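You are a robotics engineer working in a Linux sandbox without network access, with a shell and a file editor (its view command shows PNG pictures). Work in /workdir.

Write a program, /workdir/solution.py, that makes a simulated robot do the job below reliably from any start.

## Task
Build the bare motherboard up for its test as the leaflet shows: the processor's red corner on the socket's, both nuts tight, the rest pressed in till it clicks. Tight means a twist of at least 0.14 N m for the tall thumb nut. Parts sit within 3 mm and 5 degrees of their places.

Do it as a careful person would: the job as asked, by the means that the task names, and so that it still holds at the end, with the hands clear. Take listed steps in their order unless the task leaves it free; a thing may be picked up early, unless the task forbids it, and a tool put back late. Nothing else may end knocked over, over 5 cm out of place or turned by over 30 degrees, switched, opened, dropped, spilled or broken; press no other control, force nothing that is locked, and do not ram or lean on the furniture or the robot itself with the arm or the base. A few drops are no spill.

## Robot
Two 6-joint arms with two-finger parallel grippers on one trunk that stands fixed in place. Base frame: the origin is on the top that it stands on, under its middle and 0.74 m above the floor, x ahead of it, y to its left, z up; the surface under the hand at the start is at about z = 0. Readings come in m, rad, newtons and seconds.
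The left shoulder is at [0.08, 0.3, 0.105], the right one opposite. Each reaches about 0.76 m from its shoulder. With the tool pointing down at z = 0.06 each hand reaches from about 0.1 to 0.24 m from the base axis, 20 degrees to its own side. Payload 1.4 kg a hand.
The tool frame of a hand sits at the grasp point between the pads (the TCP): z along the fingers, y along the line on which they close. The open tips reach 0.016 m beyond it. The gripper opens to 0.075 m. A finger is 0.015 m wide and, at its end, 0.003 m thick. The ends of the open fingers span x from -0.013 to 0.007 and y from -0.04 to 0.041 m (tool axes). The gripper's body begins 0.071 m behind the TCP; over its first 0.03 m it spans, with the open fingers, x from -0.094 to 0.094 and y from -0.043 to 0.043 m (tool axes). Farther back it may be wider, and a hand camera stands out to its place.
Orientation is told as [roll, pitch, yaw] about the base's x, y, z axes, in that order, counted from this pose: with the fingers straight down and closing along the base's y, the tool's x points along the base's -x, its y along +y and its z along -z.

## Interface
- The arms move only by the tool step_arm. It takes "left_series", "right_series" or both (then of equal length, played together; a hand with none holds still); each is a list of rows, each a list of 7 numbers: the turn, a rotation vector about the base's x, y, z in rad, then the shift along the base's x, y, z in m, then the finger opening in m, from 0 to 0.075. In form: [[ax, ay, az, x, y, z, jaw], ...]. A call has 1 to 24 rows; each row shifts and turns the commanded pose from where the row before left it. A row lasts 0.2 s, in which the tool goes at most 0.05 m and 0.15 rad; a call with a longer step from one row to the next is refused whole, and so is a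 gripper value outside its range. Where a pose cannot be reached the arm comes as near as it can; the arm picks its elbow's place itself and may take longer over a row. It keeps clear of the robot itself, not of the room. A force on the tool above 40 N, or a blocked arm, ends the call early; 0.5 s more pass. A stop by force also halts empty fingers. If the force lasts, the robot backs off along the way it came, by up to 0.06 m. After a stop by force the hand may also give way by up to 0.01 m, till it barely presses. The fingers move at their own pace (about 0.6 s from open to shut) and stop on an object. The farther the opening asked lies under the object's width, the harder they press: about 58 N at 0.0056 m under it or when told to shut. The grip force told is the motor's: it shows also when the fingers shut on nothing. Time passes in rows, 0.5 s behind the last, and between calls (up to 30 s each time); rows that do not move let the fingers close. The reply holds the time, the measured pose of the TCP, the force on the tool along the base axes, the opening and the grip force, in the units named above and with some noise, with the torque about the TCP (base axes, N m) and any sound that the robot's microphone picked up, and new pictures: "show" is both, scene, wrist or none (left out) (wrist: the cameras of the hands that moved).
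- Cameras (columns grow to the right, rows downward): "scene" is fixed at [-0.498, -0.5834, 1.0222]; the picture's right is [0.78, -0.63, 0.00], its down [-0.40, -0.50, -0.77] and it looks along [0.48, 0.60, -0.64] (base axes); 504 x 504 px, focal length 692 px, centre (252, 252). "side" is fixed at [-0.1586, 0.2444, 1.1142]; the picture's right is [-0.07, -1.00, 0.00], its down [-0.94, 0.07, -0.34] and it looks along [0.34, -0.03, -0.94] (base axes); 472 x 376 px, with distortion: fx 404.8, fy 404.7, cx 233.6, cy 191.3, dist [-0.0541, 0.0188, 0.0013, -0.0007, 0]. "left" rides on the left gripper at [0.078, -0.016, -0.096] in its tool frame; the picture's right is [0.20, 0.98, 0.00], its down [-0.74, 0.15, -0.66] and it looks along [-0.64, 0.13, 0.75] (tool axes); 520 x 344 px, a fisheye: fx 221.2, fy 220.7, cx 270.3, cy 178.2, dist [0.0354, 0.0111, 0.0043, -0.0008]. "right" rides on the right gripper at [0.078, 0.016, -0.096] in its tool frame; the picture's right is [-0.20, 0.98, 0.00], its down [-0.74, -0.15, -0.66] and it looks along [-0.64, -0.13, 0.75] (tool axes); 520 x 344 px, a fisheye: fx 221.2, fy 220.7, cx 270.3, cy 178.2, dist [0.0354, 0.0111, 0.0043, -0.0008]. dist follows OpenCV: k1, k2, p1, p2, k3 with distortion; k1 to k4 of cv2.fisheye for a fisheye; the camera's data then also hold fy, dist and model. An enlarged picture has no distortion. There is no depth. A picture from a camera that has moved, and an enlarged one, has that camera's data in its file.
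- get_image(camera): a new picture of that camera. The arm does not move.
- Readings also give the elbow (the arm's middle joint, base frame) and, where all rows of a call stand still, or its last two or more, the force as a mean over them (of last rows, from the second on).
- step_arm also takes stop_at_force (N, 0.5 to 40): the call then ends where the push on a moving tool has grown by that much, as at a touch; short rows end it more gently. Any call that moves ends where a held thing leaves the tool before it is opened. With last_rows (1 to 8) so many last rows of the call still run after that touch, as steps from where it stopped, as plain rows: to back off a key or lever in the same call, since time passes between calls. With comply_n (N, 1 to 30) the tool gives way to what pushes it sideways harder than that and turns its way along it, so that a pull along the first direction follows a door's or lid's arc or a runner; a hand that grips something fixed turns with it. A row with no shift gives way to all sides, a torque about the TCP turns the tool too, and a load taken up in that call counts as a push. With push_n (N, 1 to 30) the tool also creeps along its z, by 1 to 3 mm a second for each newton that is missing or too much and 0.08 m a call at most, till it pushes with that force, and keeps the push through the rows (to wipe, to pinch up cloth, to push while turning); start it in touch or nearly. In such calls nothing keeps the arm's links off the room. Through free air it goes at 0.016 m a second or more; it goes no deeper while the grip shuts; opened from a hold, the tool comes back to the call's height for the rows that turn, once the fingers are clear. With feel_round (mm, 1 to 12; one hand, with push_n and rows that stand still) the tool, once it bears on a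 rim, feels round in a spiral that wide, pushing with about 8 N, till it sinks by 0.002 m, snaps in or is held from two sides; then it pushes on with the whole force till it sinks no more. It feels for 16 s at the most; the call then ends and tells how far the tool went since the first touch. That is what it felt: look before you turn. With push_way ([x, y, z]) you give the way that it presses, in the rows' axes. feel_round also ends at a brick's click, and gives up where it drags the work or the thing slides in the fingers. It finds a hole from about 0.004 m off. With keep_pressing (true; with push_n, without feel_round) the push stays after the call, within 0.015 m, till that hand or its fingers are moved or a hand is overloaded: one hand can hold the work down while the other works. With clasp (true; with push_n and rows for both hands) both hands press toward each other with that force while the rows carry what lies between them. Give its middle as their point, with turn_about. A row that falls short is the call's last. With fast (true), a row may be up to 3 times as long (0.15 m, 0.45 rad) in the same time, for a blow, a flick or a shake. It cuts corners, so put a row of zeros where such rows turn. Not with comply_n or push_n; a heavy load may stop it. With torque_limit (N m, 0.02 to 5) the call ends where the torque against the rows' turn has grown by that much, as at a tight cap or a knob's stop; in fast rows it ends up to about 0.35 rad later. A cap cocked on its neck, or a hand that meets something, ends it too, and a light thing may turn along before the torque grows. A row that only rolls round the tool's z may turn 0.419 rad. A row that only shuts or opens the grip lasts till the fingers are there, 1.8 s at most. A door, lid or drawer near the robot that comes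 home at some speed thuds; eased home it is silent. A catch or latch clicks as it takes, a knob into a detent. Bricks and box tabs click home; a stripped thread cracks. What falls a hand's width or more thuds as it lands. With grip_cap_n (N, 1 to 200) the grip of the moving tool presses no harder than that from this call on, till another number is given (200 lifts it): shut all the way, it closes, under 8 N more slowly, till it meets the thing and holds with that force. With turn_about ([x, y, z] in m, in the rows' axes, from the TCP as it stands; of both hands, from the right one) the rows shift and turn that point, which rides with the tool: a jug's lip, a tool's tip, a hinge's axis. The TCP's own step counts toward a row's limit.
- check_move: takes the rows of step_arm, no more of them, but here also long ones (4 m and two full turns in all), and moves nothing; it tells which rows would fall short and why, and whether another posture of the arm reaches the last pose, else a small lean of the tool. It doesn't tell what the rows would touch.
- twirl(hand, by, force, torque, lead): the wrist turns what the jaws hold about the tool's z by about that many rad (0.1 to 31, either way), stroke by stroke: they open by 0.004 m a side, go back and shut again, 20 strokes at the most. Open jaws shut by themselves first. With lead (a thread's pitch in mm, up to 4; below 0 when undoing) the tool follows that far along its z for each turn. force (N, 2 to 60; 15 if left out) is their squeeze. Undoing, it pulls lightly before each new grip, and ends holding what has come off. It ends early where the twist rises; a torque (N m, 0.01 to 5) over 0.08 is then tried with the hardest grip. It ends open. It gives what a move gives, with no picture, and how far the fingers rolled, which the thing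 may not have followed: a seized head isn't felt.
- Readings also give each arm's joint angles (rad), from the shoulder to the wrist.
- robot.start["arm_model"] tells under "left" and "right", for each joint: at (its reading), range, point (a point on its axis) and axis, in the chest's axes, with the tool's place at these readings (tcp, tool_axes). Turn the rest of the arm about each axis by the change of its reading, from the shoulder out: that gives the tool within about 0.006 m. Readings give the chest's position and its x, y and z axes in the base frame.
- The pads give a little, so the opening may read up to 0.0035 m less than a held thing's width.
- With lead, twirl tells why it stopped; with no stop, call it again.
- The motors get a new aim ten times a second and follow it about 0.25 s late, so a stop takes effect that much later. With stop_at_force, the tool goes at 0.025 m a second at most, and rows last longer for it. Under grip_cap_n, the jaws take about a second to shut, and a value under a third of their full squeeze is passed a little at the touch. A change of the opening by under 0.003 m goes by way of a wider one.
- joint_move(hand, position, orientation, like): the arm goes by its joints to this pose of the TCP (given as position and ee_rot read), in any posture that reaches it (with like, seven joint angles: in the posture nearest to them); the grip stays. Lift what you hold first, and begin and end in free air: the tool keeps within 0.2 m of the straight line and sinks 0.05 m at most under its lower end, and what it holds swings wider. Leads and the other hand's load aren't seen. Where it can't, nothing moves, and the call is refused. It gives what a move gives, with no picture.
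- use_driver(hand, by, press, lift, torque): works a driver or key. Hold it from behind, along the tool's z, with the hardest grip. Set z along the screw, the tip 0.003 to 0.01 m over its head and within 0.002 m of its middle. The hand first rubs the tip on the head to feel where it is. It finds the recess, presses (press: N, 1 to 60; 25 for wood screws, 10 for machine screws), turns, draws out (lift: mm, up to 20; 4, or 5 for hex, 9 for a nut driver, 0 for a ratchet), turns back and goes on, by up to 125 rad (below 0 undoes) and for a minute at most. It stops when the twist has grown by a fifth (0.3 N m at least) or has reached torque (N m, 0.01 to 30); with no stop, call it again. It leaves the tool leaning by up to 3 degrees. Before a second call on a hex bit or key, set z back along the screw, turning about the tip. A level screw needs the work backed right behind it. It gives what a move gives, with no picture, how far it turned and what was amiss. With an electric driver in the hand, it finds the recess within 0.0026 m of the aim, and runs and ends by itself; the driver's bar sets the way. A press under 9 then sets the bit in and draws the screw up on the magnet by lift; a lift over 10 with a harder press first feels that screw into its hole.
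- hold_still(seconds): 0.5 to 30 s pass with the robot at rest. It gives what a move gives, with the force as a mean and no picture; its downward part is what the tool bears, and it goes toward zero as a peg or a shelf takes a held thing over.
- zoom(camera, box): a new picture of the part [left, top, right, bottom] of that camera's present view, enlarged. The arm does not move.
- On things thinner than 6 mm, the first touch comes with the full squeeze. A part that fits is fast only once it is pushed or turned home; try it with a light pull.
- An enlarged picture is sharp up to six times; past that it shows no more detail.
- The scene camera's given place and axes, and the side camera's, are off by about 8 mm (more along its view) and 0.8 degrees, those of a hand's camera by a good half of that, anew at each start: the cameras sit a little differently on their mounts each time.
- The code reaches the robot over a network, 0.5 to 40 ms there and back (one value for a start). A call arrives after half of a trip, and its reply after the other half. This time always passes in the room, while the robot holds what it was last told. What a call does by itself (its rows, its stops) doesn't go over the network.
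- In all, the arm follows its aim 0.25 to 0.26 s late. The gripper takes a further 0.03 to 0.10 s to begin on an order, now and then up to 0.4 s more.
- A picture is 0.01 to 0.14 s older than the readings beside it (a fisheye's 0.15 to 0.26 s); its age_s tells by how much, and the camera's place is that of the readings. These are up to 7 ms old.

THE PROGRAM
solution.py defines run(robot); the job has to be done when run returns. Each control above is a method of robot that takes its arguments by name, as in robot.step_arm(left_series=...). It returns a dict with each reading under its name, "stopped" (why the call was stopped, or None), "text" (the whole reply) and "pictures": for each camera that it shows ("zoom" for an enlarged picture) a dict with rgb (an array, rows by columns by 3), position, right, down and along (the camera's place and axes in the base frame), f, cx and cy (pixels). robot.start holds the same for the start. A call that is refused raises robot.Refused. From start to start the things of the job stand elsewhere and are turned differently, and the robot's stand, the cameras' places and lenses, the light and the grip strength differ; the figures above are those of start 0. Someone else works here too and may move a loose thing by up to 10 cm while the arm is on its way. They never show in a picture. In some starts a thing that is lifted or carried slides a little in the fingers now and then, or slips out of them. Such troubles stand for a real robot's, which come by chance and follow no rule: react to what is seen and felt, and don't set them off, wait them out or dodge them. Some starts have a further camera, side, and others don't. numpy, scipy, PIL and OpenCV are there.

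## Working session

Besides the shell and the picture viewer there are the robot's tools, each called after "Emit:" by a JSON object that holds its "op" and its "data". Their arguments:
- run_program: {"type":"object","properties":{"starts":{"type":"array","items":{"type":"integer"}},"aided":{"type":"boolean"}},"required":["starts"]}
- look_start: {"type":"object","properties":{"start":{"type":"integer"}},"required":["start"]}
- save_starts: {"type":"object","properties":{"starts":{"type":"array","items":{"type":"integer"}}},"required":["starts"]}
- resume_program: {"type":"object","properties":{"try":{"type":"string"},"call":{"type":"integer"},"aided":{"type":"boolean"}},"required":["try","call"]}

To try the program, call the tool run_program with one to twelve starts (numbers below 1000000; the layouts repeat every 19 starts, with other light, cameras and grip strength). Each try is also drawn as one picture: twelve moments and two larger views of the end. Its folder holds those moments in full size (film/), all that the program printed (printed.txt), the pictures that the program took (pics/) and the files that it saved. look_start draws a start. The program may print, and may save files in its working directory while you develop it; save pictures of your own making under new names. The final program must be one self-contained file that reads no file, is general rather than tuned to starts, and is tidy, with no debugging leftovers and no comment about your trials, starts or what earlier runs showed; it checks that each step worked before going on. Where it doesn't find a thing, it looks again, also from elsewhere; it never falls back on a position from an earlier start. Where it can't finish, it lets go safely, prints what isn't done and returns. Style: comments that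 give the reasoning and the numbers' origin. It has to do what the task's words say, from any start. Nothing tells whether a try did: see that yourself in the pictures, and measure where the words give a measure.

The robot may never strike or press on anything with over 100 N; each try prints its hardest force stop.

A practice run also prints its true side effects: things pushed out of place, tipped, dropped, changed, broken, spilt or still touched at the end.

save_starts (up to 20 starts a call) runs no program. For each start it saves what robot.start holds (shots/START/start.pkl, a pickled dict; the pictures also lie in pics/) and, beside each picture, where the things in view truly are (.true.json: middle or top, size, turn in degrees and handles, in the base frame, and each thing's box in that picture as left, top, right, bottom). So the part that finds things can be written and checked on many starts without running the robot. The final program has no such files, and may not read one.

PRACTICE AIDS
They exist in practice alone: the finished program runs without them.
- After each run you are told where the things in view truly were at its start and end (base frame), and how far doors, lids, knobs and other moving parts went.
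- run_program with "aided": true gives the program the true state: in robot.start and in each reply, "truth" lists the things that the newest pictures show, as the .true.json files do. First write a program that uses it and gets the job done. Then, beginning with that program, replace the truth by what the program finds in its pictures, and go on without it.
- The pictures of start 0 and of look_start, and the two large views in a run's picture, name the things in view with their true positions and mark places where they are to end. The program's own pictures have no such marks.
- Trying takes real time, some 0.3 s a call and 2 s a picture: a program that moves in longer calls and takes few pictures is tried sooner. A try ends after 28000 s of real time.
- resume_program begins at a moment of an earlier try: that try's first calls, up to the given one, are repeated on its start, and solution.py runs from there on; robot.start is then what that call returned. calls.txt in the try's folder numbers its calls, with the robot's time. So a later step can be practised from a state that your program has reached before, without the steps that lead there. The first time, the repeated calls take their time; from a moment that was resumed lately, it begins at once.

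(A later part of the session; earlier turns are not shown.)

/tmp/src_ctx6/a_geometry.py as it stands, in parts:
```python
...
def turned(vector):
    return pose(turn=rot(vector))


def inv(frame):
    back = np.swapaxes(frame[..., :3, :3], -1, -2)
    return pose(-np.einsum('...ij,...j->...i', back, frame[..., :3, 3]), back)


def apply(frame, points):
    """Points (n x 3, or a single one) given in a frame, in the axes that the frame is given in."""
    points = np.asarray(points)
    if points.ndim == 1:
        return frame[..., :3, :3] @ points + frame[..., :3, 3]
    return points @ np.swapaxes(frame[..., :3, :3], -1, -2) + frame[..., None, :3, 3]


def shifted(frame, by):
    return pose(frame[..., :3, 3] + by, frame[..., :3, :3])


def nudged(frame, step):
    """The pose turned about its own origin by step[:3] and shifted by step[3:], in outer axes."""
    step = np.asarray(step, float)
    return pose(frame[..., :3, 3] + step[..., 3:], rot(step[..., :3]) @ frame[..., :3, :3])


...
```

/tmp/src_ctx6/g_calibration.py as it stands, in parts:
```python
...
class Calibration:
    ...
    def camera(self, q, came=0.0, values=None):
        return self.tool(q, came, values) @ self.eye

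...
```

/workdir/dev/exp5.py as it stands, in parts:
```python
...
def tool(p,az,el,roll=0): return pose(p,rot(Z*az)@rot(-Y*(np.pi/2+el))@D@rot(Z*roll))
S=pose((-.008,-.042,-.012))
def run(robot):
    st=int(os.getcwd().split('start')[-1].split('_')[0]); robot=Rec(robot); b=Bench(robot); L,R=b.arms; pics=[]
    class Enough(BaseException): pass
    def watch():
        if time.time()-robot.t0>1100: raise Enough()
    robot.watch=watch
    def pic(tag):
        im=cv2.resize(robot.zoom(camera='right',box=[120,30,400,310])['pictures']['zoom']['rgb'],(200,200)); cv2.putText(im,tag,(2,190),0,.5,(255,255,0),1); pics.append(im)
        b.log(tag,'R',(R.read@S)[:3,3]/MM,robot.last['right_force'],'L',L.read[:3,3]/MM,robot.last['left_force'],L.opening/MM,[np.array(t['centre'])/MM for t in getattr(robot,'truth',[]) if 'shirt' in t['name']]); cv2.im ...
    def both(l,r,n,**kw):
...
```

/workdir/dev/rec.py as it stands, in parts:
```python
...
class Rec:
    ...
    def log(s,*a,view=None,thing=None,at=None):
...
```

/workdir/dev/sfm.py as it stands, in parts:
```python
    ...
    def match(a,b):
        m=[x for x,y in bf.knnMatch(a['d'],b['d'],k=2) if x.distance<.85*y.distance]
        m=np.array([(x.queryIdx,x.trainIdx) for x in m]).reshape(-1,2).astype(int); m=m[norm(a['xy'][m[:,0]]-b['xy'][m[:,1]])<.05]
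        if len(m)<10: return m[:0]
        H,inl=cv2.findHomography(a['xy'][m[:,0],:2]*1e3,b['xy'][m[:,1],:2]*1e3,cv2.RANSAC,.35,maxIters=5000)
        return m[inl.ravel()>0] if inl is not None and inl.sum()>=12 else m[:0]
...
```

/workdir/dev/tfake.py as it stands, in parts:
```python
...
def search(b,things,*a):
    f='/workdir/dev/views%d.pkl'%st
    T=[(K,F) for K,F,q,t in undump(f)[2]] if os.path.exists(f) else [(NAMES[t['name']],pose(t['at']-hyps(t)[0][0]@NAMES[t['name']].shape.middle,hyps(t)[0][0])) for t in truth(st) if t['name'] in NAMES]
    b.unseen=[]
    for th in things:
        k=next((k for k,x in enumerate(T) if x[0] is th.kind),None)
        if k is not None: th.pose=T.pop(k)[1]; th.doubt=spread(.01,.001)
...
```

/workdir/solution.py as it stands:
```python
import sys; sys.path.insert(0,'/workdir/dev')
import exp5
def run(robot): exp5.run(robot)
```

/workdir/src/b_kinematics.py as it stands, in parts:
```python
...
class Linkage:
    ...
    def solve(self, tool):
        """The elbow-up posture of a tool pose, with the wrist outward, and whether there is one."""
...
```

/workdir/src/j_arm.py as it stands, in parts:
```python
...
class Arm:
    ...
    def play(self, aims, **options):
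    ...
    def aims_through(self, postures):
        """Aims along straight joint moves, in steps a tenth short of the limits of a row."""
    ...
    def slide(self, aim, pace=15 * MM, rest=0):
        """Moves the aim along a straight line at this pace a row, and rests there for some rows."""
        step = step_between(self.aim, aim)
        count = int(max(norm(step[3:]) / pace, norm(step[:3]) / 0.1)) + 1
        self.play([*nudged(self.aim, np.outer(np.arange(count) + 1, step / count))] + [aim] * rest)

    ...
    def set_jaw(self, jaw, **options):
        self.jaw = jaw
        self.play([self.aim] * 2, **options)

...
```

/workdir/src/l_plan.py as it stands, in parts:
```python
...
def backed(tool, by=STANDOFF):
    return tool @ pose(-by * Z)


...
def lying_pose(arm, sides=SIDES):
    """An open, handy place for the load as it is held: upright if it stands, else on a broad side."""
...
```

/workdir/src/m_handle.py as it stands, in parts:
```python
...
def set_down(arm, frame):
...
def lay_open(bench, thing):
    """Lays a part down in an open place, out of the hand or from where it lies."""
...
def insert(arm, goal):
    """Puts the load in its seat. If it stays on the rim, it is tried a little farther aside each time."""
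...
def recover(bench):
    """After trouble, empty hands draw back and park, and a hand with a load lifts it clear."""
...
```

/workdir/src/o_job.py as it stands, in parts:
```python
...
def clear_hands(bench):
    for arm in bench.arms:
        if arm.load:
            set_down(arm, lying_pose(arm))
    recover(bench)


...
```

```bash
cd /workdir; for s in 61 71 72 99 90 91 118 109; do echo == $s; cut -c1-150 runs/017_start$s/log.txt | sed 's/\[array.*//; s/^#[0-9]* t[0-9]* c[0-9]*//; s/  */ /g'; done; cat > dev/strips.py <<'E'
import cv2,sys,numpy as np
ims=[cv2.imread(f'/workdir/runs/{sys.argv[1]}_start{s}/strip.png') for s in sys.argv[2:]]
w=max(i.shape[1] for i in ims); m=np.vstack([np.pad(i,((0,0),(0,w-i.shape[1]),(0,0))) for i in ims])
f=min(1,1700/w); cv2.imwrite('/tmp/m.png',cv2.resize(m,None,fx=f,fy=f,interpolation=cv2.INTER_AREA))
E
python3 dev/strips.py 017 61 71 72 99 90 91 118 109
```

```text
== 61
 at R [ 386.7 -339.9 238.6] [0.1, -6.9, 0.5] L [ 381.8 -300.9 162.5] [-1.0, 7.8, 0.6] 8.1 
 line R [ 348.5 -346.5 182.7] [0.6, -0.3, 0.3] L [ 360.1 -300.7 142.5] [-3.0, 1.3, -0.3] 6.6 
 tug0 R [ 340.1 -349.2 182.1] [2.6, 1.4, 1.5] L [ 362.3 -295.2 139.5] [2.3, -5.8, -1.0] 6.6 
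 tug1 R [ 334. -353.8 182.8] [1.2, 2.8, -1.7] L [ 368.5 -284.7 140.9] [2.3, -6.5, -0.3] 6.6 
 tug2 R [ 329.2 -355.7 184.6] [3.1, 3.8, -1.9] L [ 368.6 -278.7 139.4] [-1.2, -4.3, -0.1] 6.6 
 tug3 R [ 324. -357.2 187.4] [3.1, 5.7, -1.5] L [ 365.5 -272.6 142.9] [0.6, -10.4, 0.2] 6.6 
 tug4 R [ 319.1 -358.1 190.4] [4.2, 11.2, -3.5] L [ 364. -267.4 143.6] [-4.4, -6.4, 1.1] 6.6 
 tug5 R [ 313.9 -358.9 192.4] [5.6, 10.9, -4.5] L [ 362.1 -263. 145.4] [-5.4, -12.5, 1.1] 6.3 
 tug6 R [ 308.7 -360.7 195.5] [6.9, 15.9, -4.8] L [ 359.9 -258.3 149.5] [-6.8, -16.0, 3.6] 6.3 
 tug7 R [ 303.6 -362.3 198.4] [7.6, 16.4, -5.5] L [ 358.1 -254.9 153.8] [-10.9, -15.1, 4.9] 6.3 
 end R [ 304.7 -360.2 199.9] [0.0, 1.3, -1.6] L [ 401.6 -151.8 168.8] [-0.7, -1.1, 2.2] 60.3 
== 71
 at R [ 385.6 -341.1 237.8] [1.5, -6.5, 1.1] L [ 384.8 -297.7 157.5] [-1.6, 8.8, 0.1] 7.3 
 line R [ 361.4 -362.6 202.9] [8.0, -1.1, 7.1] L [ 332.5 -310.6 128. ] [-6.5, 0.2, -0.1] 7.4 
 jerk R [ 329.7 -361. 187. ] [1.7, 2.3, -1.3] L [ 371.2 -276. 138.4] [2.9, -7.4, 0.0] 6.8 
 jerk R [ 319.6 -365. 190.7] [3.0, 8.6, -2.6] L [ 363.7 -268.8 137.4] [0.2, -10.3, 0.8] 6.7 
 jerk R [ 313.2 -368.1 194.9] [4.4, 12.7, -4.2] L [ 359.4 -260.5 145.5] [0.4, -16.4, 1.1] 6.7 
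 end R [ 345.9 -355.6 181.6] [-0.4, 0.5, -0.1] L [ 404.9 -179.7 165.4] [3.9, -4.1, -0.8] 60.3 
== 72
 at R [ 379.6 -337.9 235.5] [0.9, -5.1, 2.1] L [ 384.9 -299.7 161.5] [-0.3, 5.7, -0.2] 8.8 
 line R [ 330.3 -342.1 224.2] [3.7, -4.9, 5.4] L [ 363.4 -311. 163. ] [-6.5, 7.8, -3.6] 8.1 
 tug0 R [ 322.4 -329.2 210.8] [2.3, -0.3, 1.6] L [ 373.8 -307.2 168.3] [-10.3, 10.2, -1.6] 8.1 
 tug1 R [ 317.8 -328.2 212.8] [4.8, 0.5, 0.1] L [ 376.5 -304.4 170.2] [-0.2, -4.8, -0.1] 8.1 
 tug2 R [ 315. -325.7 217. ] [6.6, 0.7, -0.8] L [ 379.7 -301. 172.4] [-15.1, 7.8, -1.0] 8.2 
 tug3 R [ 312.8 -323.7 222.5] [9.0, -0.1, -0.1] L [ 382.2 -298.7 177.2] [-10.1, 0.5, 0.4] 8.2 
 > step_arm {} left hand out of reach, approached as far as the arm can: row 1 (row 1: the arm is stretched; short by 0.017 m and 0.0 rad)
 tug4 R [ 307.6 -323.6 224.4] [12.2, 1.9, 1.0] L [ 380.4 -295.6 180.6] [-11.2, 0.6, 1.3] 8.3 
 > step_arm {} left hand out of reach, approached as far as the arm can: row 1 (row 1: the arm is stretched; short by 0.016 m and 0.0 rad)
 tug5 R [ 302.7 -322.8 225.9] [12.1, 1.7, -1.2] L [ 377.7 -294.1 181.9] [-9.2, -1.8, 1.0] 8.5 
 > step_arm {} left hand out of reach, approached as far as the arm can: row 1 (row 1: the arm is stretched; short by 0.017 m and 0.0 rad)
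 tug6 R [ 298.6 -321.2 227.6] [13.0, -0.3, -1.9] L [ 373.8 -292.5 183.7] [-10.8, -3.1, 1.4] 8.5 
 end R [ 300.3 -320.6 223.7] [0.9, -1.8, -1.8] L [ 507.4 -168.6 199.7] [-6.4, 3.9, -2.2] 59.5 
== 99
 at R [ 385. -336.8 237.2] [1.0, -6.5, 1.1] L [ 379.7 -297.9 160.7] [0.0, 6.9, 0.4] 7.0 
 tug0 R [ 385.1 -328.9 233.4] [-0.6, 0.1, 0.9] L [ 359.7 -289.7 163.3] [2.6, -6.5, -0.3] 6.9 
 tug1 R [ 383.5 -330.2 231.1] [0.6, 2.1, 1.0] L [ 351.1 -273.3 171.1] [3.7, -7.0, -1.1] 6.9 
 tug2 R [ 376.7 -327.8 227.9] [-0.2, 4.9, 0.2] L [ 342.3 -258. 175.5] [4.3, -6.8, -0.6] 6.9 
 tug3 R [ 369.7 -321.9 223.4] [-5.1, 7.9, -4.8] L [ 332.6 -242.4 176.8] [5.0, -10.6, 0.4] 6.9 
 tug4 R [ 361.8 -315.5 221.3] [-0.9, 11.9, 2.2] L [ 323. -226.9 179.6] [5.5, -13.2, -0.2] 6.7 
 tug5 R [ 356. -309.3 220.3] [-2.1, 15.2, 1.7] L [ 314.1 -211. 183.7] [7.7, -16.1, 0.5] 6.7 
 tug6 R [ 346.8 -302.7 219.6] [-6.6, 17.5, -2.1] L [ 301.7 -197.7 186.9] [9.4, -21.1, 0.3] 6.7 
 tug7 R [ 339.7 -295.7 220. ] [-8.5, 21.7, -1.6] L [ 292.7 -182.8 190.9] [10.4, -23.5, 1.1] 6.7 
 end R [ 335.7 -292.1 218.9] [0.2, 0.3, 0.4] L [241.3 -77. 208.2] [0.6, -3.6, -0.8] 60.0 
== 90
 at R [ 395.2 -340.6 241.8] [3.5, -6.9, 1.6] L [ 378.4 -301.8 170.3] [-1.9, 8.7, 0.1] 6.9 
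 tug0 R [ 392. -325.1 246.1] [5.5, -0.7, 1.9] L [ 370.1 -309. 169.1] [-3.4, 8.3, 1.8] 6.6 
 tug1 R [ 385.2 -323.4 251.7] [-1.0, -1.1, -6.4] L [ 369.9 -311.2 168.1] [-0.2, 0.1, 1.2] 6.6 
 tug2 R [ 383.8 -322.8 257.7] [1.2, -1.3, -4.7] L [ 369.8 -313.7 169. ] [-1.3, 1.7, 4.0] 6.6 
 tug3 R [ 381.9 -324.5 267.6] [-2.9, -2.3, -11.1] L [ 372.5 -317.8 173.5] [-3.1, 6.9, 5.9] 6.9 
 > step_arm {} stopped in row 1 (left hand): the arm was blocked (hand on the other arm); the commanded pose is now the measured one
 tug4 R [ 385.3 -328.1 274.5] [0.7, -1.2, -1.6] L [ 373.4 -323. 189.8] [-0.8, 0.6, 0.6] 6.6 
 end R [ 382.1 -318.5 271.3] [-0.2, 0.1, -0.6] L [ 317.1 -219.2 191.7] [1.7, -4.3, -0.8] 60.4 
== 91
 at R [ 378.3 -337.8 234.1] [0.2, -6.1, 1.5] L [ 385. -299.7 159.4] [-0.5, 7.2, 0.2] 8.0 
 line R [ 346.2 -346.2 178. ] [1.6, 1.3, 1.0] L [ 362.3 -301.6 148.8] [-3.6, 2.9, 0.0] 7.4 
 tug0 R [ 339. -346.5 175.5] [1.9, 2.9, 0.1] L [ 361.8 -295.5 143.9] [4.2, -10.5, 0.6] 7.4 
 tug1 R [ 333.1 -347.3 177.8] [1.8, 5.8, 0.1] L [ 360.2 -288.2 145.1] [1.5, -9.6, 0.1] 7.4 
 tug2 R [ 327. -352.5 182.1] [1.3, 1.6, -1.2] L [ 368.8 -277.2 146.2] [-0.4, -3.6, 0.8] 7.4 
 tug3 R [ 322. -353. 184.1] [3.2, 8.5, -4.3] L [ 365.9 -272.4 144.4] [-2.1, -7.6, 1.5] 7.4 
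 tug4 R [ 315.9 -353.9 185.7] [3.1, 7.4, -4.6] L [ 362.9 -268.2 147.6] [-3.6, -10.0, 2.7] 7.4 
 tug5 R [ 309.9 -356.1 187.5] [5.8, 12.0, -1.9] L [ 359.4 -265.6 150.1] [-6.2, -12.2, 2.2] 7.4 
 tug6 R [ 304.4 -357.7 188.9] [6.5, 16.4, -5.9] L [ 357.4 -261.9 152.4] [-6.7, -15.1, 3.9] 7.2 
 tug7 R [ 297.5 -359.3 190.6] [6.7, 15.7, -7.5] L [ 354.8 -257.6 156.4] [-10.8, -18.5, 4.3] 7.2 
 end R [ 297.1 -356.3 191.2] [-0.5, 1.0, -1.0] L [ 394.6 -156.2 168.8] [4.1, -4.7, 0.5] 59.8 
== 118
 down R [ 398.8 -361.6 51.8] [4.0, 1.7, 11.7] L [398.1 295.8 114.4] [0.0, 0.4, 0.6] 75.0 
 tilt R [ 399.8 -346.2 66.5] [-2.6, 4.1, 15.8] L [398.1 295.9 114.4] [-0.3, 0.3, -0.1] 75.0 
 o25 R [ 400. -357.8 71. ] [-0.7, 4.5, 14.4] L [398.1 295.8 114.4] [-0.2, -0.1, -0.3] 75.0 
 o50 R [ 399.6 -369. 75.7] [-2.9, 4.7, 14.5] L [398.1 295.7 114.4] [0.9, -0.7, -0.7] 75.0 
 o75 R [ 398.6 -378.1 80.5] [0.0, 4.3, 12.6] L [398.1 295.8 114.4] [0.6, 0.1, -0.2] 75.0 
 up R [ 397.8 -367.9 125.3] [-5.3, -0.8, -2.5] L [398.1 295.9 114.4] [0.1, -1.8, 1.0] 75.0 
 tilt R [ 399.1 -330.7 64.8] [-4.9, -0.8, 7.5] L [398.1 296. 114.5] [0.5, -0.3, 0.6] 75.0 
 o25 R [ 400.8 -338.8 71. ] [4.9, 4.1, 4.8] L [398.1 295.8 114.4] [0.0, -0.1, 0.1] 75.0 
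 o50 R [ 401. -349. 81.9] [0.6, 1.4, 6.4] L [398.1 295.9 114.4] [-0.1, -0.2, -0.4] 75.0 
 o75 R [ 402.3 -354.4 90.2] [4.5, 4.0, 6.1] L [398.1 295.8 114.4] [0.5, 0.3, 0.0] 75.0 
 up R [ 399.6 -372.5 127.3] [-1.4, 0.1, -2.1] L [398.1 295.9 114.4] [0.6, 1.5, -0.4] 75.0 
 end R [ 383.8 -319.2 229.1] [-1.8, -0.7, -3.8] L [398.1 295.8 114.4] [-0.1, 0.3, 0.3] 75.0 []
== 109
 > step_arm {} left hand out of reach, approached as far as the arm can: row 5 (row 5: the arm would meet the other arm; short by 0.027 m an
 > step_arm {} left hand out of reach, approached as far as the arm can: row 1 (row 1: the arm would meet the other arm; short by 0.026 m an
 at R [ 384.8 -318.9 231.5] [0.0, 0.6, 0.3] L [ 199.1 -212.2 331.7] [-1.2, 2.3, -1.5] 0.0 
 tug0 R [ 384.1 -326.5 235.9] [-0.5, 1.4, -0.7] L [ 187.7 -198.1 312.9] [1.2, -4.9, 2.4] 0.0 
 tug1 R [ 383.6 -335.1 245. ] [-2.8, -0.3, -2.5] L [ 174.8 -182.1 303. ] [1.2, -3.5, 2.1] 0.0 
 tug2 R [ 383.4 -343. 250.7] [-2.5, 0.7, -5.6] L [ 162.6 -166.9 289.8] [-0.1, -4.8, 1.0] 0.0 
 tug3 R [ 382.8 -350.5 256.8] [-5.3, 0.6, -5.9] L [ 151.2 -150.5 276.2] [-1.0, -3.7, 0.7] 0.0 
 tug4 R [ 383. -359.3 262.5] [-2.4, 1.2, -4.0] L [ 137.8 -134.9 263.6] [-1.0, -1.8, 1.3] 0.0 
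 tug5 R [ 382.9 -366.4 268.1] [-2.3, 1.0, -3.4] L [ 126.2 -119.4 251.4] [-0.1, -3.0, 0.4] 0.0 
 tug6 R [ 383.9 -374.6 273.9] [-2.2, 1.2, -2.8] L [ 113.7 -103.8 239.1] [-0.3, -4.6, -0.1] 0.0 
 tug7 R [ 383.2 -383. 279.7] [-5.1, 1.7, -6.9] L [100.9 -88.3 227. ] [0.1, -3.0, 1.2] 0.0 
 > step_arm {} left hand out of reach, approached as far as the arm can: row 1 (row 1: the arm would meet the robot's body; short by 0.026
 end R [ 384.2 -382.4 277.8] [0.5, -0.4, 0.0] L [ 99.7 -85.9 230.2] [0.4, -1.5, -0.6] 60.0 
```

View /tmp/m.png

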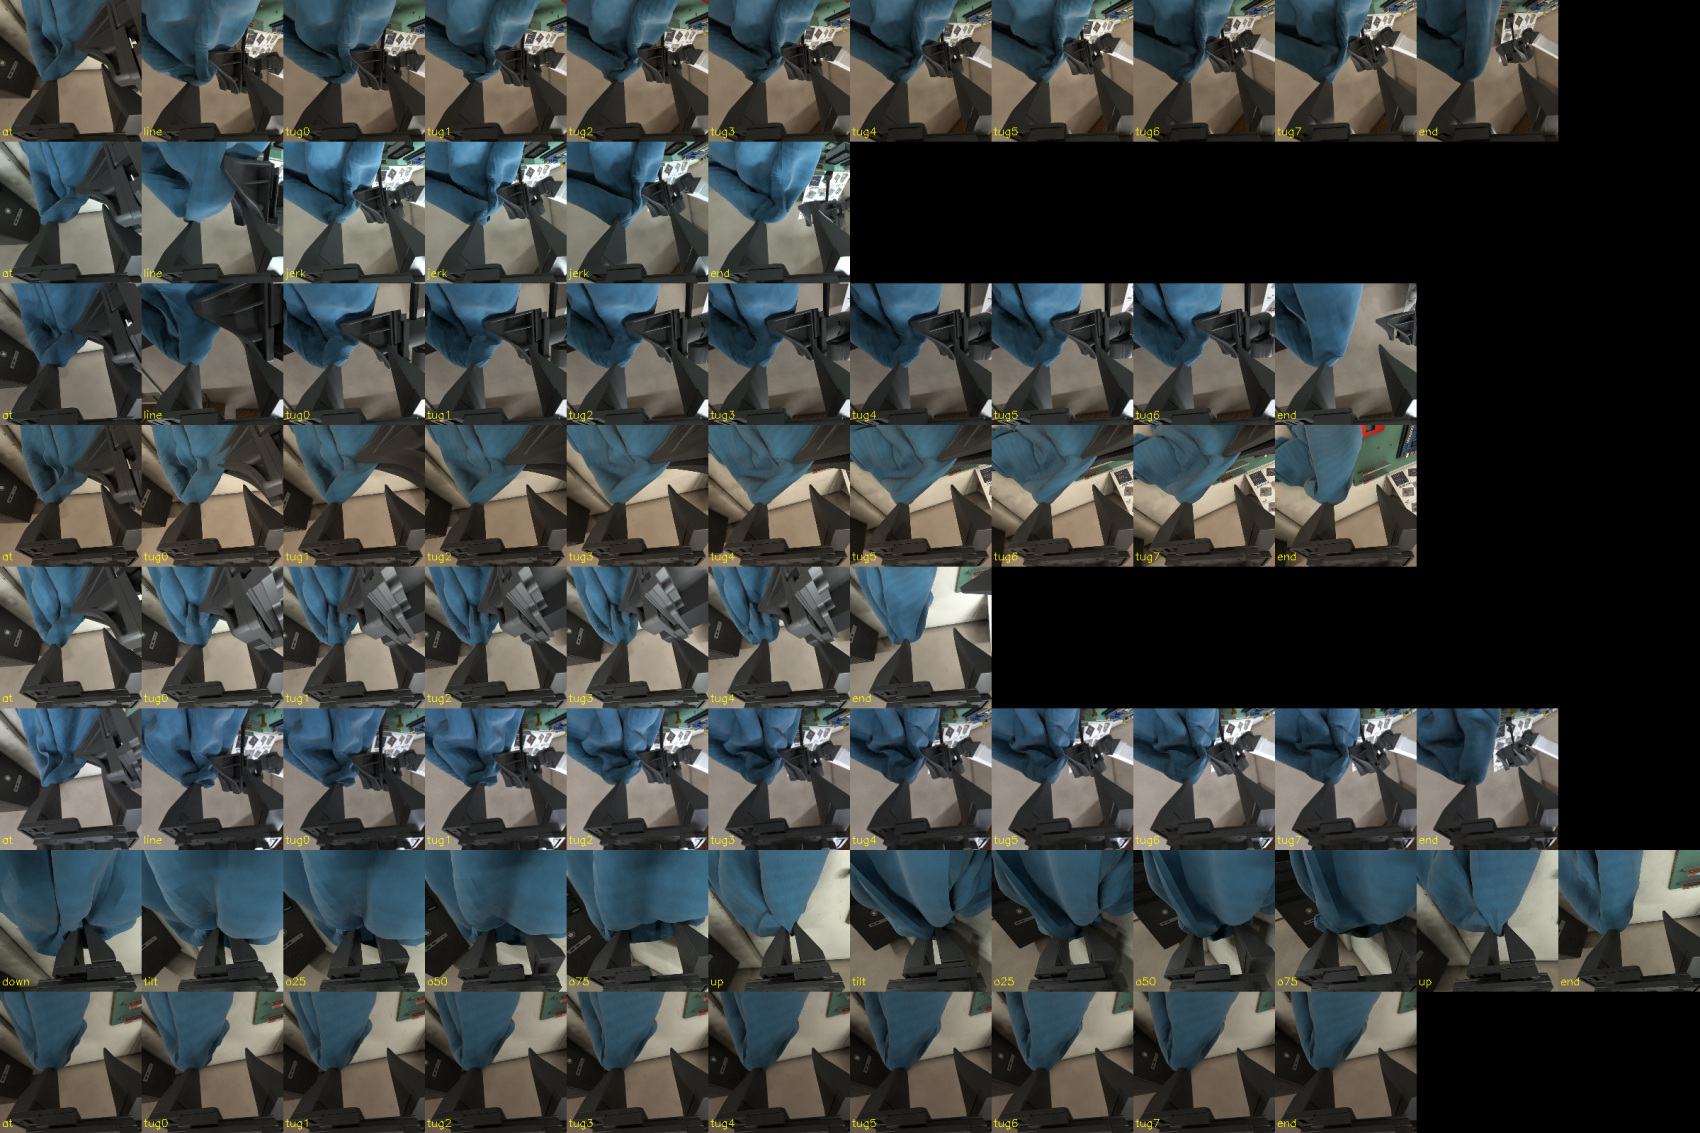

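```bash
cd /workdir; ls runs/017_start61/pics | head -30 | tr '\n' ' '; python3 - <<'E'
import cv2,glob,numpy as np
rows=[]
for s,ks in ((61,(0,1,3,6,9,10)),(91,(0,1,3,6,9,10)),(71,(0,1,2,3,4,5)),(72,(0,1,3,6,8,9))):
    fs=sorted(glob.glob(f'/workdir/runs/017_start{s}/pics/*zoom*.png'))
    r=[]
    for k in ks:
        im=cv2.imread(fs[k]); h,w=im.shape[:2]; c=im[int(.3*h):int(.75*h),int(.1*w):int(.55*w)]
        r.append(cv2.resize((255*(c/255)**.6).astype(np.uint8),(280,280),interpolation=cv2.INTER_CUBIC))
    rows.append(np.hstack(r))
cv2.imwrite('/tmp/m.png',np.vstack(rows))
E
```

```text
000_left.json 000_left.png 000_right.json 000_right.png 000_scene.json 000_scene.png 000_side.json 000_side.png 008_zoom.json 008_zoom.png 010_zoom.json 010_zoom.png 012_zoom.json 012_zoom.png 014_zoom.json 014_zoom.png 017_zoom.json 017_zoom.png 019_zoom.json 019_zoom.png 021_zoom.json 021_zoom.png 023_zoom.json 023_zoom.png 025_zoom.json 025_zoom.png 027_zoom.json 027_zoom.png 032_zoom.json 032_zoom.png 
```

View /tmp/m.png

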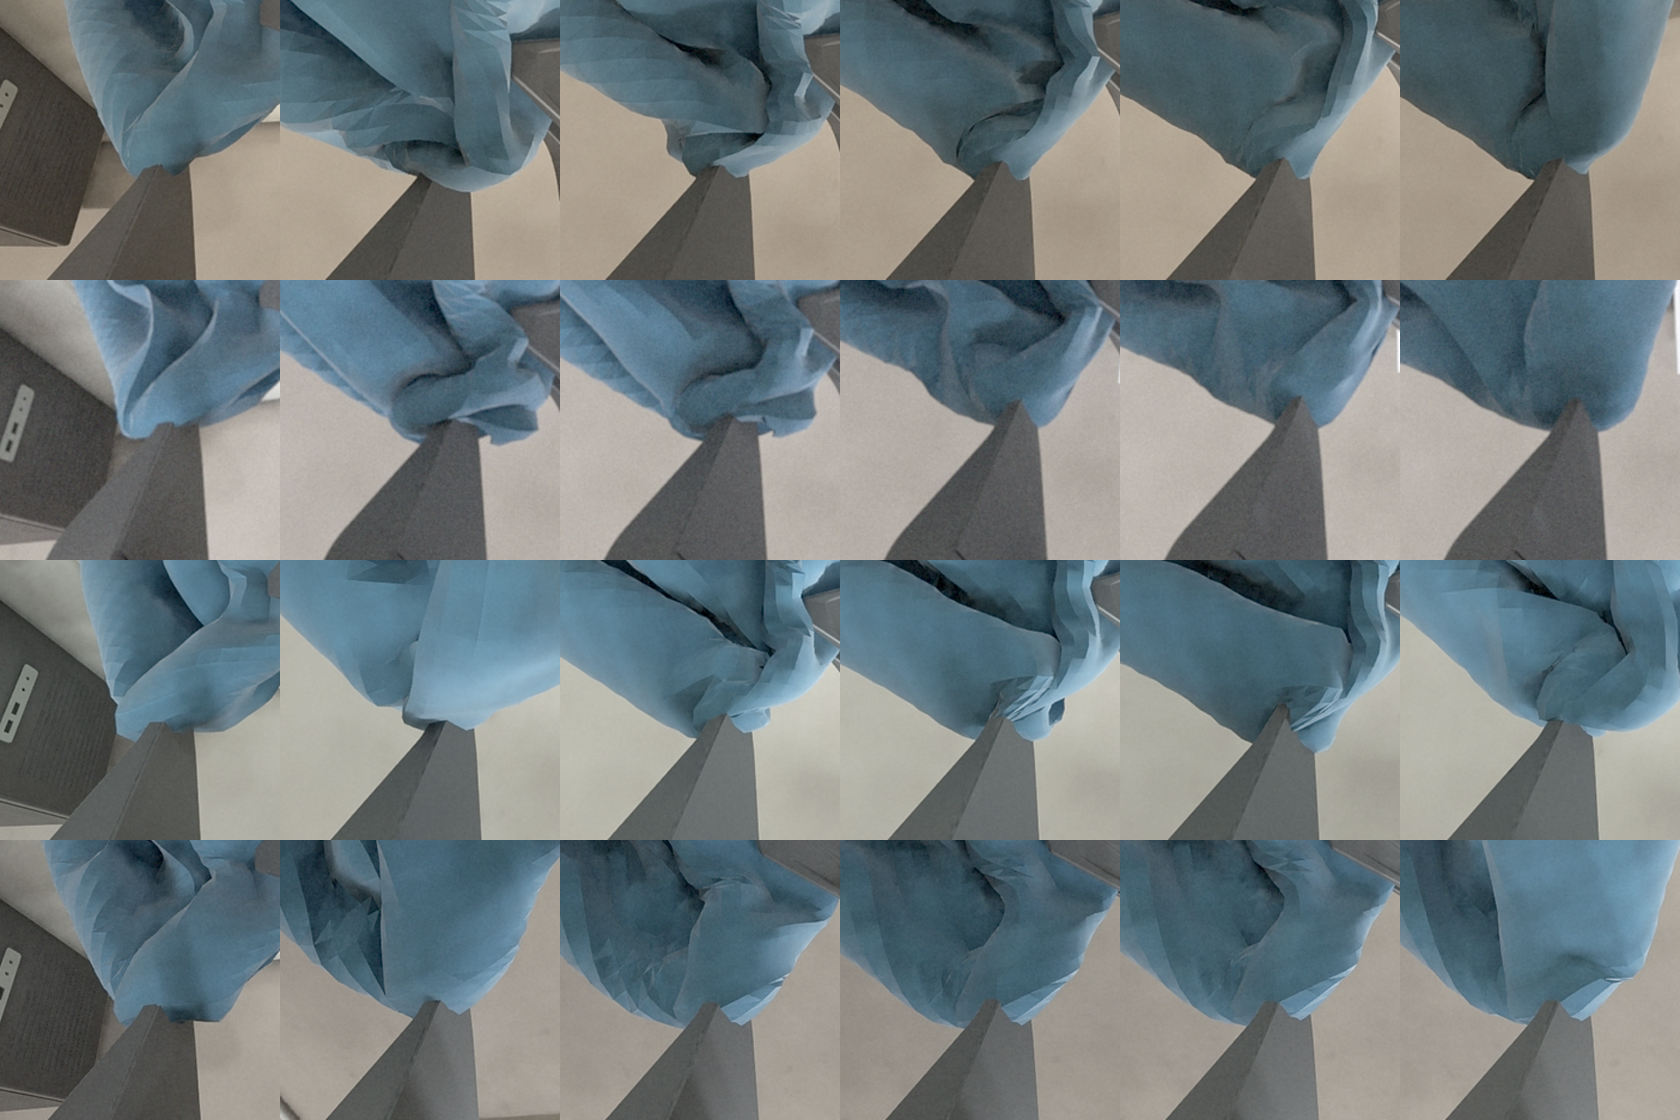

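```bash
cd /workdir; for s in 61 71 72 99 90 91 118 109; do d=runs/017_start$s; echo $s $(stat -c %y $d/solution.py | cut -c12-19) $(stat -c %y $d/v | cut -c12-19) $(stat -c %y $d/log.txt | cut -c12-19) $(stat -c %y $d/film.png | cut -c12-19) $(tail -1 $d/log.txt | cut -c1-12); done; cat src/h_edges.py | head -30; grep -n "DEV\|\.log(" src/h_edges.py src/i_search.py; grep -n "^import\|^from" src/*.py | grep -v "import \*"
```

```text
61 07:18:49 07:18:50 07:29:22 00:00:00 #28 t29 c1 e
71 07:19:52 07:19:53 07:31:39 00:00:00 #21 t26 c1 e
72 07:21:23 07:21:24 07:31:46 00:00:00 #26 t25 c1 e
99 07:18:51 07:18:52 07:27:26 00:00:00 #26 t23 c1 e
90 07:21:32 07:21:33 07:30:45 00:00:00 #20 t25 c1 e
91 07:22:53 07:22:54 07:40:35 00:00:00 #52 t53 c1 e
118 07:24:20 07:24:21 07:35:07 00:00:00 #28 t23 c1 e
109 07:20:18 07:20:19 07:26:17 00:00:00 #26 t20 c1 e
from g_calibration import *


# ---------------------------------------------------------------------------------------------
# Measuring: a shape's edges are fitted to the edges in a picture.
# ---------------------------------------------------------------------------------------------

def camera_pose(picture):
    axes = np.array([picture['right'], picture['down'], picture['along']]).T
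    return pose(picture['position'], Rotation.from_matrix(axes).as_matrix())


class View:
    """An enlarged picture with its camera's pose in the world and that pose's covariance.

    `blockers` lists the (shape, pose) of known things that may stand in front of what is sought."""

    def __init__(self, picture, camera, doubt, blockers=()):
        self.rgb, self.f = picture['rgb'], picture['f']
        self.centre = np.array([picture['cx'], picture['cy']]) - 0.5
        self.size = np.array(self.rgb.shape[1::-1])
        self.camera, self.doubt, self.blockers = camera, doubt, list(blockers)
        self.smooth = cv2.GaussianBlur(self.rgb.astype(np.float32), (0, 0), 0.8)
        # Most of a picture is plain, so its median slope is the slope of its grain.
        self.grain = float(np.median(norm(self.smooth[2::7, ::7] - self.smooth[:-2:7, ::7]))) / 2

    @property
    def eye(self):
        return self.camera[:3, 3]

src/i_search.py:21:    red, green, blue = np.moveaxis(np.log(rgb + np.float32(12)), -1, 0)
src/i_search.py:72:        fits = np.log(fits + 1)
src/a_geometry.py:1:import itertools
src/a_geometry.py:2:import re
src/a_geometry.py:4:import cv2
src/a_geometry.py:5:import numpy as np
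src/a_geometry.py:6:from scipy.spatial.transform import Rotation
src/c_shapes.py:2:from scipy.spatial import ConvexHull
src/e_hand.py:2:from functools import cached_property, lru_cache
src/i_search.py:2:from collections import namedtuple
```

```bash
cd /workdir; python3 - <<'E'
s=open('dev/exp5.py').read()
a=s.index("    v={61"); 
s=s[:a]+'''    try:
        s=np.array([.385,-.32,.25])
        R.slide(tool(s,0,-1.1)@inv(S),.04); p=apply(R.read,np.array([0,-.039,.016]))+[-.02,.005,-.03]; d=p-L.linkage.foot; az=np.arctan2(d[1],d[0])
        T=tool(p,az,.05,0); q=L.linkage.solve(backed(T,.15))[0]
        L.play(L.aims_through([Arm.RESTING,np.r_[q[0],Arm.RESTING[1:3],.5,0,0],q])); L.slide(T,.03); L.set_jaw(0); pic('at')
        def wig(axis,w,times=1):
            c=R.aim
            for k in (1,0,-1,0)*times:
                if not both(None,c@S@turned(axis*w*k)@inv(S),int(w/.14)+1): return
        if v in (1,3):
            d=tool(p,1.0,-.3)[:3,2]; p2=p+[0,0.0,-.01]
            both(tool(p2,1.3+np.pi,.1),tool(p2-.05*d,.7,-.5)@inv(S),9); a0,c0=L.aim,R.aim
            def to(k,n,**kw): return both(shifted(a0,k*.014*d),shifted(c0,-k*.008*d),n,**kw)
        if v==1:
            to(8,4); pic('8')
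            for k in (10,12):
                if not to(k,2): break
                pic('%d'%k)
            wig(Z,.8); pic('roll'); wig(Y,.4); pic('pitch'); wig(Z,.8); pic('roll')
            for k in (14,16,18,20):
                ok=to(k,2); pic('%d'%k)
                if not ok: break
        if v==3:
            for k in (10,14,18,22):
                to(k,k//10+1,fast=True); pic('j%d'%k); to(0,8)
        if v==2:
            a0,c0=L.aim,R.aim
            def to(k,n,**kw): return both(backed(a0,.016*k),nudged(c0,[-.025*k*0,0,0,0.003*k,-.014*k,0]),n,**kw)
            for k in (6,9):
                to(k,4); pic('%d'%k); c=R.aim
                for w in (1.6,0,-1.6,0):
                    both(None,c@S@turned(Z*w)@inv(S),11); pic('r%.1f'%w)
        both(L.read,R.read,8); L.set_jaw(.06); L.slide(backed(shifted(L.aim,.05*Z),.1),.04); pic('end')
    except Enough: b.log('wall')
'''
s=s.replace('def run(robot):','def run(robot,v):').replace('>1100','>2400')
open('dev/exp6.py','w').write(s)
E
cat > dev/build.py <<'E'
"""concatenates src/*.py into one file"""
import glob,re,sys,ast
DOC='''"""Builds up the bare motherboard for its test, as the leaflet shows.

The arms' readings are off by more than the parts' fits allow, so each arm is first calibrated
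against the board with its own camera. The hands' cameras then survey the table, and each part is
found by its colours and measured by fitting the edges of its shape to close pictures. A planner
picks the grips, with a change of hands or a rest on the table where a part lies badly. Every step
is checked: a grip by the opening and a picture, a latch by its click, a seat by pictures, a nut by
its twist. After trouble the part is looked for again, and its step is begun anew."""

import itertools
import re
from collections import namedtuple
from functools import cached_property, lru_cache

import cv2
import numpy as np
from scipy.spatial import ConvexHull
from scipy.spatial.transform import Rotation
'''
parts=[]
for f in sorted(glob.glob('/workdir/src/[a-z]_*.py')):
    out=[]
    for l in open(f).read().split('\n'):
        if re.match(r'(import|from) ',l): continue
        m=re.match(r'(\s*).*# DEV: (.*)$',l)
        if m: out.append(m[1]+m[2]); continue
        if l.endswith('# DEV') or re.match(r'\s*(self\.|arm\.)?(bench|self)\.log\(',l): continue
        out.append(l)
    parts.append('\n'.join(out).strip('\n'))
text=DOC+'\n'+'\n\n\n'.join(parts)+'\n'
ast.parse(text); assert not re.search(r'(?<!np)\.log\b|DEV',text)
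open(sys.argv[1] if len(sys.argv)>1 else '/workdir/solution.py','w').write(text); print(text.count('\n'),'lines')
E
python3 - <<'E'
p='/workdir/src/o_job.py'; s=open(p).read()
s=s.replace('''        if arm.load:
            set_down(arm, lying_pose(arm))
    recover(bench)''','''        if arm.load:
            lay_open(bench, arm.load)
    recover(bench)''')
open(p,'w').write(s)
E
python3 dev/build.py /tmp/sol.py; python3 -m pyflakes /tmp/sol.py 2>&1 | head; cat dev/fake.py | head -70
```

```text
2450 lines
python3.13: No module named pyflakes
"""kinematic stand-in for the robot, for offline tests of planning and control flow"""
from rec import *
import data
from a_geometry import *
from b_kinematics import read_pose
class Fake:
    class Refused(Exception): pass
    def __init__(s,st):
        s.start=data.start(st); s.T={k:read_pose(s.start,k) for k in('left','right')}; s.op=dict(left=.075,right=.075); s.t=0; s.width=lambda side:0; s.sound=''; s.tw=0
    def reply(s):
        r=dict(time_s=s.t,stopped=None,text=s.sound,pictures={},truth=[dict(name='x')])
        for k,T in s.T.items():
            r.update({k+'_position':T[:3,3].tolist(),k+'_ee_rot':Rotation.from_matrix(T[:3,:3]@np.diag([-1.,1,-1])).as_euler('xyz').tolist(),k+'_opening':s.op[k],k+'_force':[0,0,0],k+'_torque':[0,0,s.tw],k+'_grasp_force':0,k+'_joint angles':[0]*7})
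        return r
    def step_arm(s,**kw):
        for k in s.T:
            for row in kw.get(k+'_series',[]):
                if max(norm(row[:3])/.15,norm(row[3:6])/.05)>(3 if kw.get('fast') else 1): raise s.Refused('row too long %s'%row)
                s.T[k]=nudged(s.T[k],row[:6]); s.t+=.2
                if row[6]>0: s.op[k]=row[6]; setattr(s,k,row[6])
                else: s.op[k]=max(getattr(s,k)-.0058,0)
        s.t+=.5; return s.reply()
    def hold_still(s,seconds): s.t+=seconds+.5; return s.reply()
    def check_move(s,**kw): assert all(0<len(v)<=24 for v in kw.values()); return dict(text='every row is in reach')
    def joint_move(s,**kw): return s.reply()
    def zoom(s,camera,box): return dict(pictures=dict(zoom=dict(rgb=np.zeros((520,520,3),np.uint8),f=260/np.tan(min(max(box[2]-box[0],box[3]-box[1])/442*1.1,1.2)),cx=260,cy=260+130)))
```

```bash
cd /workdir; cat > dev/lint.py <<'E'
"""undefined globals, unused names, long lines in a built file"""
import sys,dis,ast,builtins,runpy,re,types
f=sys.argv[1]; src=open(f).read(); g=runpy.run_path(f); code=compile(src,f,'exec')
def walk(c):
    for i in dis.get_instructions(c):
        if i.opname=='LOAD_GLOBAL' and i.argval not in g and not hasattr(builtins,i.argval): print('undefined',i.argval,c.co_name)
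    for k in c.co_consts:
        if isinstance(k,types.CodeType): walk(k)
walk(code); tree=ast.parse(src)
loads={n.id for n in ast.walk(tree) if isinstance(n,ast.Name) and isinstance(n.ctx,ast.Load)}|{n.attr for n in ast.walk(tree) if isinstance(n,ast.Attribute) and isinstance(n.ctx,ast.Load)}
for n in ast.walk(tree):
    name=n.name if isinstance(n,(ast.FunctionDef,ast.ClassDef)) else n.attr if isinstance(n,ast.Attribute) else n.id if isinstance(n,ast.Name) else None
    if name and name not in loads and not name.startswith('_') and name!='run': print('unused',name,n.lineno)
    if isinstance(n,ast.FunctionDef):
        names=[m for m in ast.walk(n) if isinstance(m,ast.Name)]; used={m.id for m in names if isinstance(m.ctx,ast.Load)}
        for v in {m.id for m in names}|{a.arg for a in n.args.args}:
            if v not in used and v not in('_','self'): print('unused local',v,n.name)
print('long lines',[(k+1,len(l)) for k,l in enumerate(src.split('\n')) if len(l)>120])
E
python3 dev/lint.py /tmp/sol.py
cat > solution.py <<'E'
import os, sys; sys.path.insert(0,'/workdir/dev')
import main, exp6
def run(robot):
    st=int(os.getcwd().split('start')[-1].split('_')[0]); v={137:1,128:2,110:3}.get(st)
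    exp6.run(robot,v) if v else main.run(robot,wall=4200,step_s=500)
E
```

```text
unused edge_solids 324
long lines []
```

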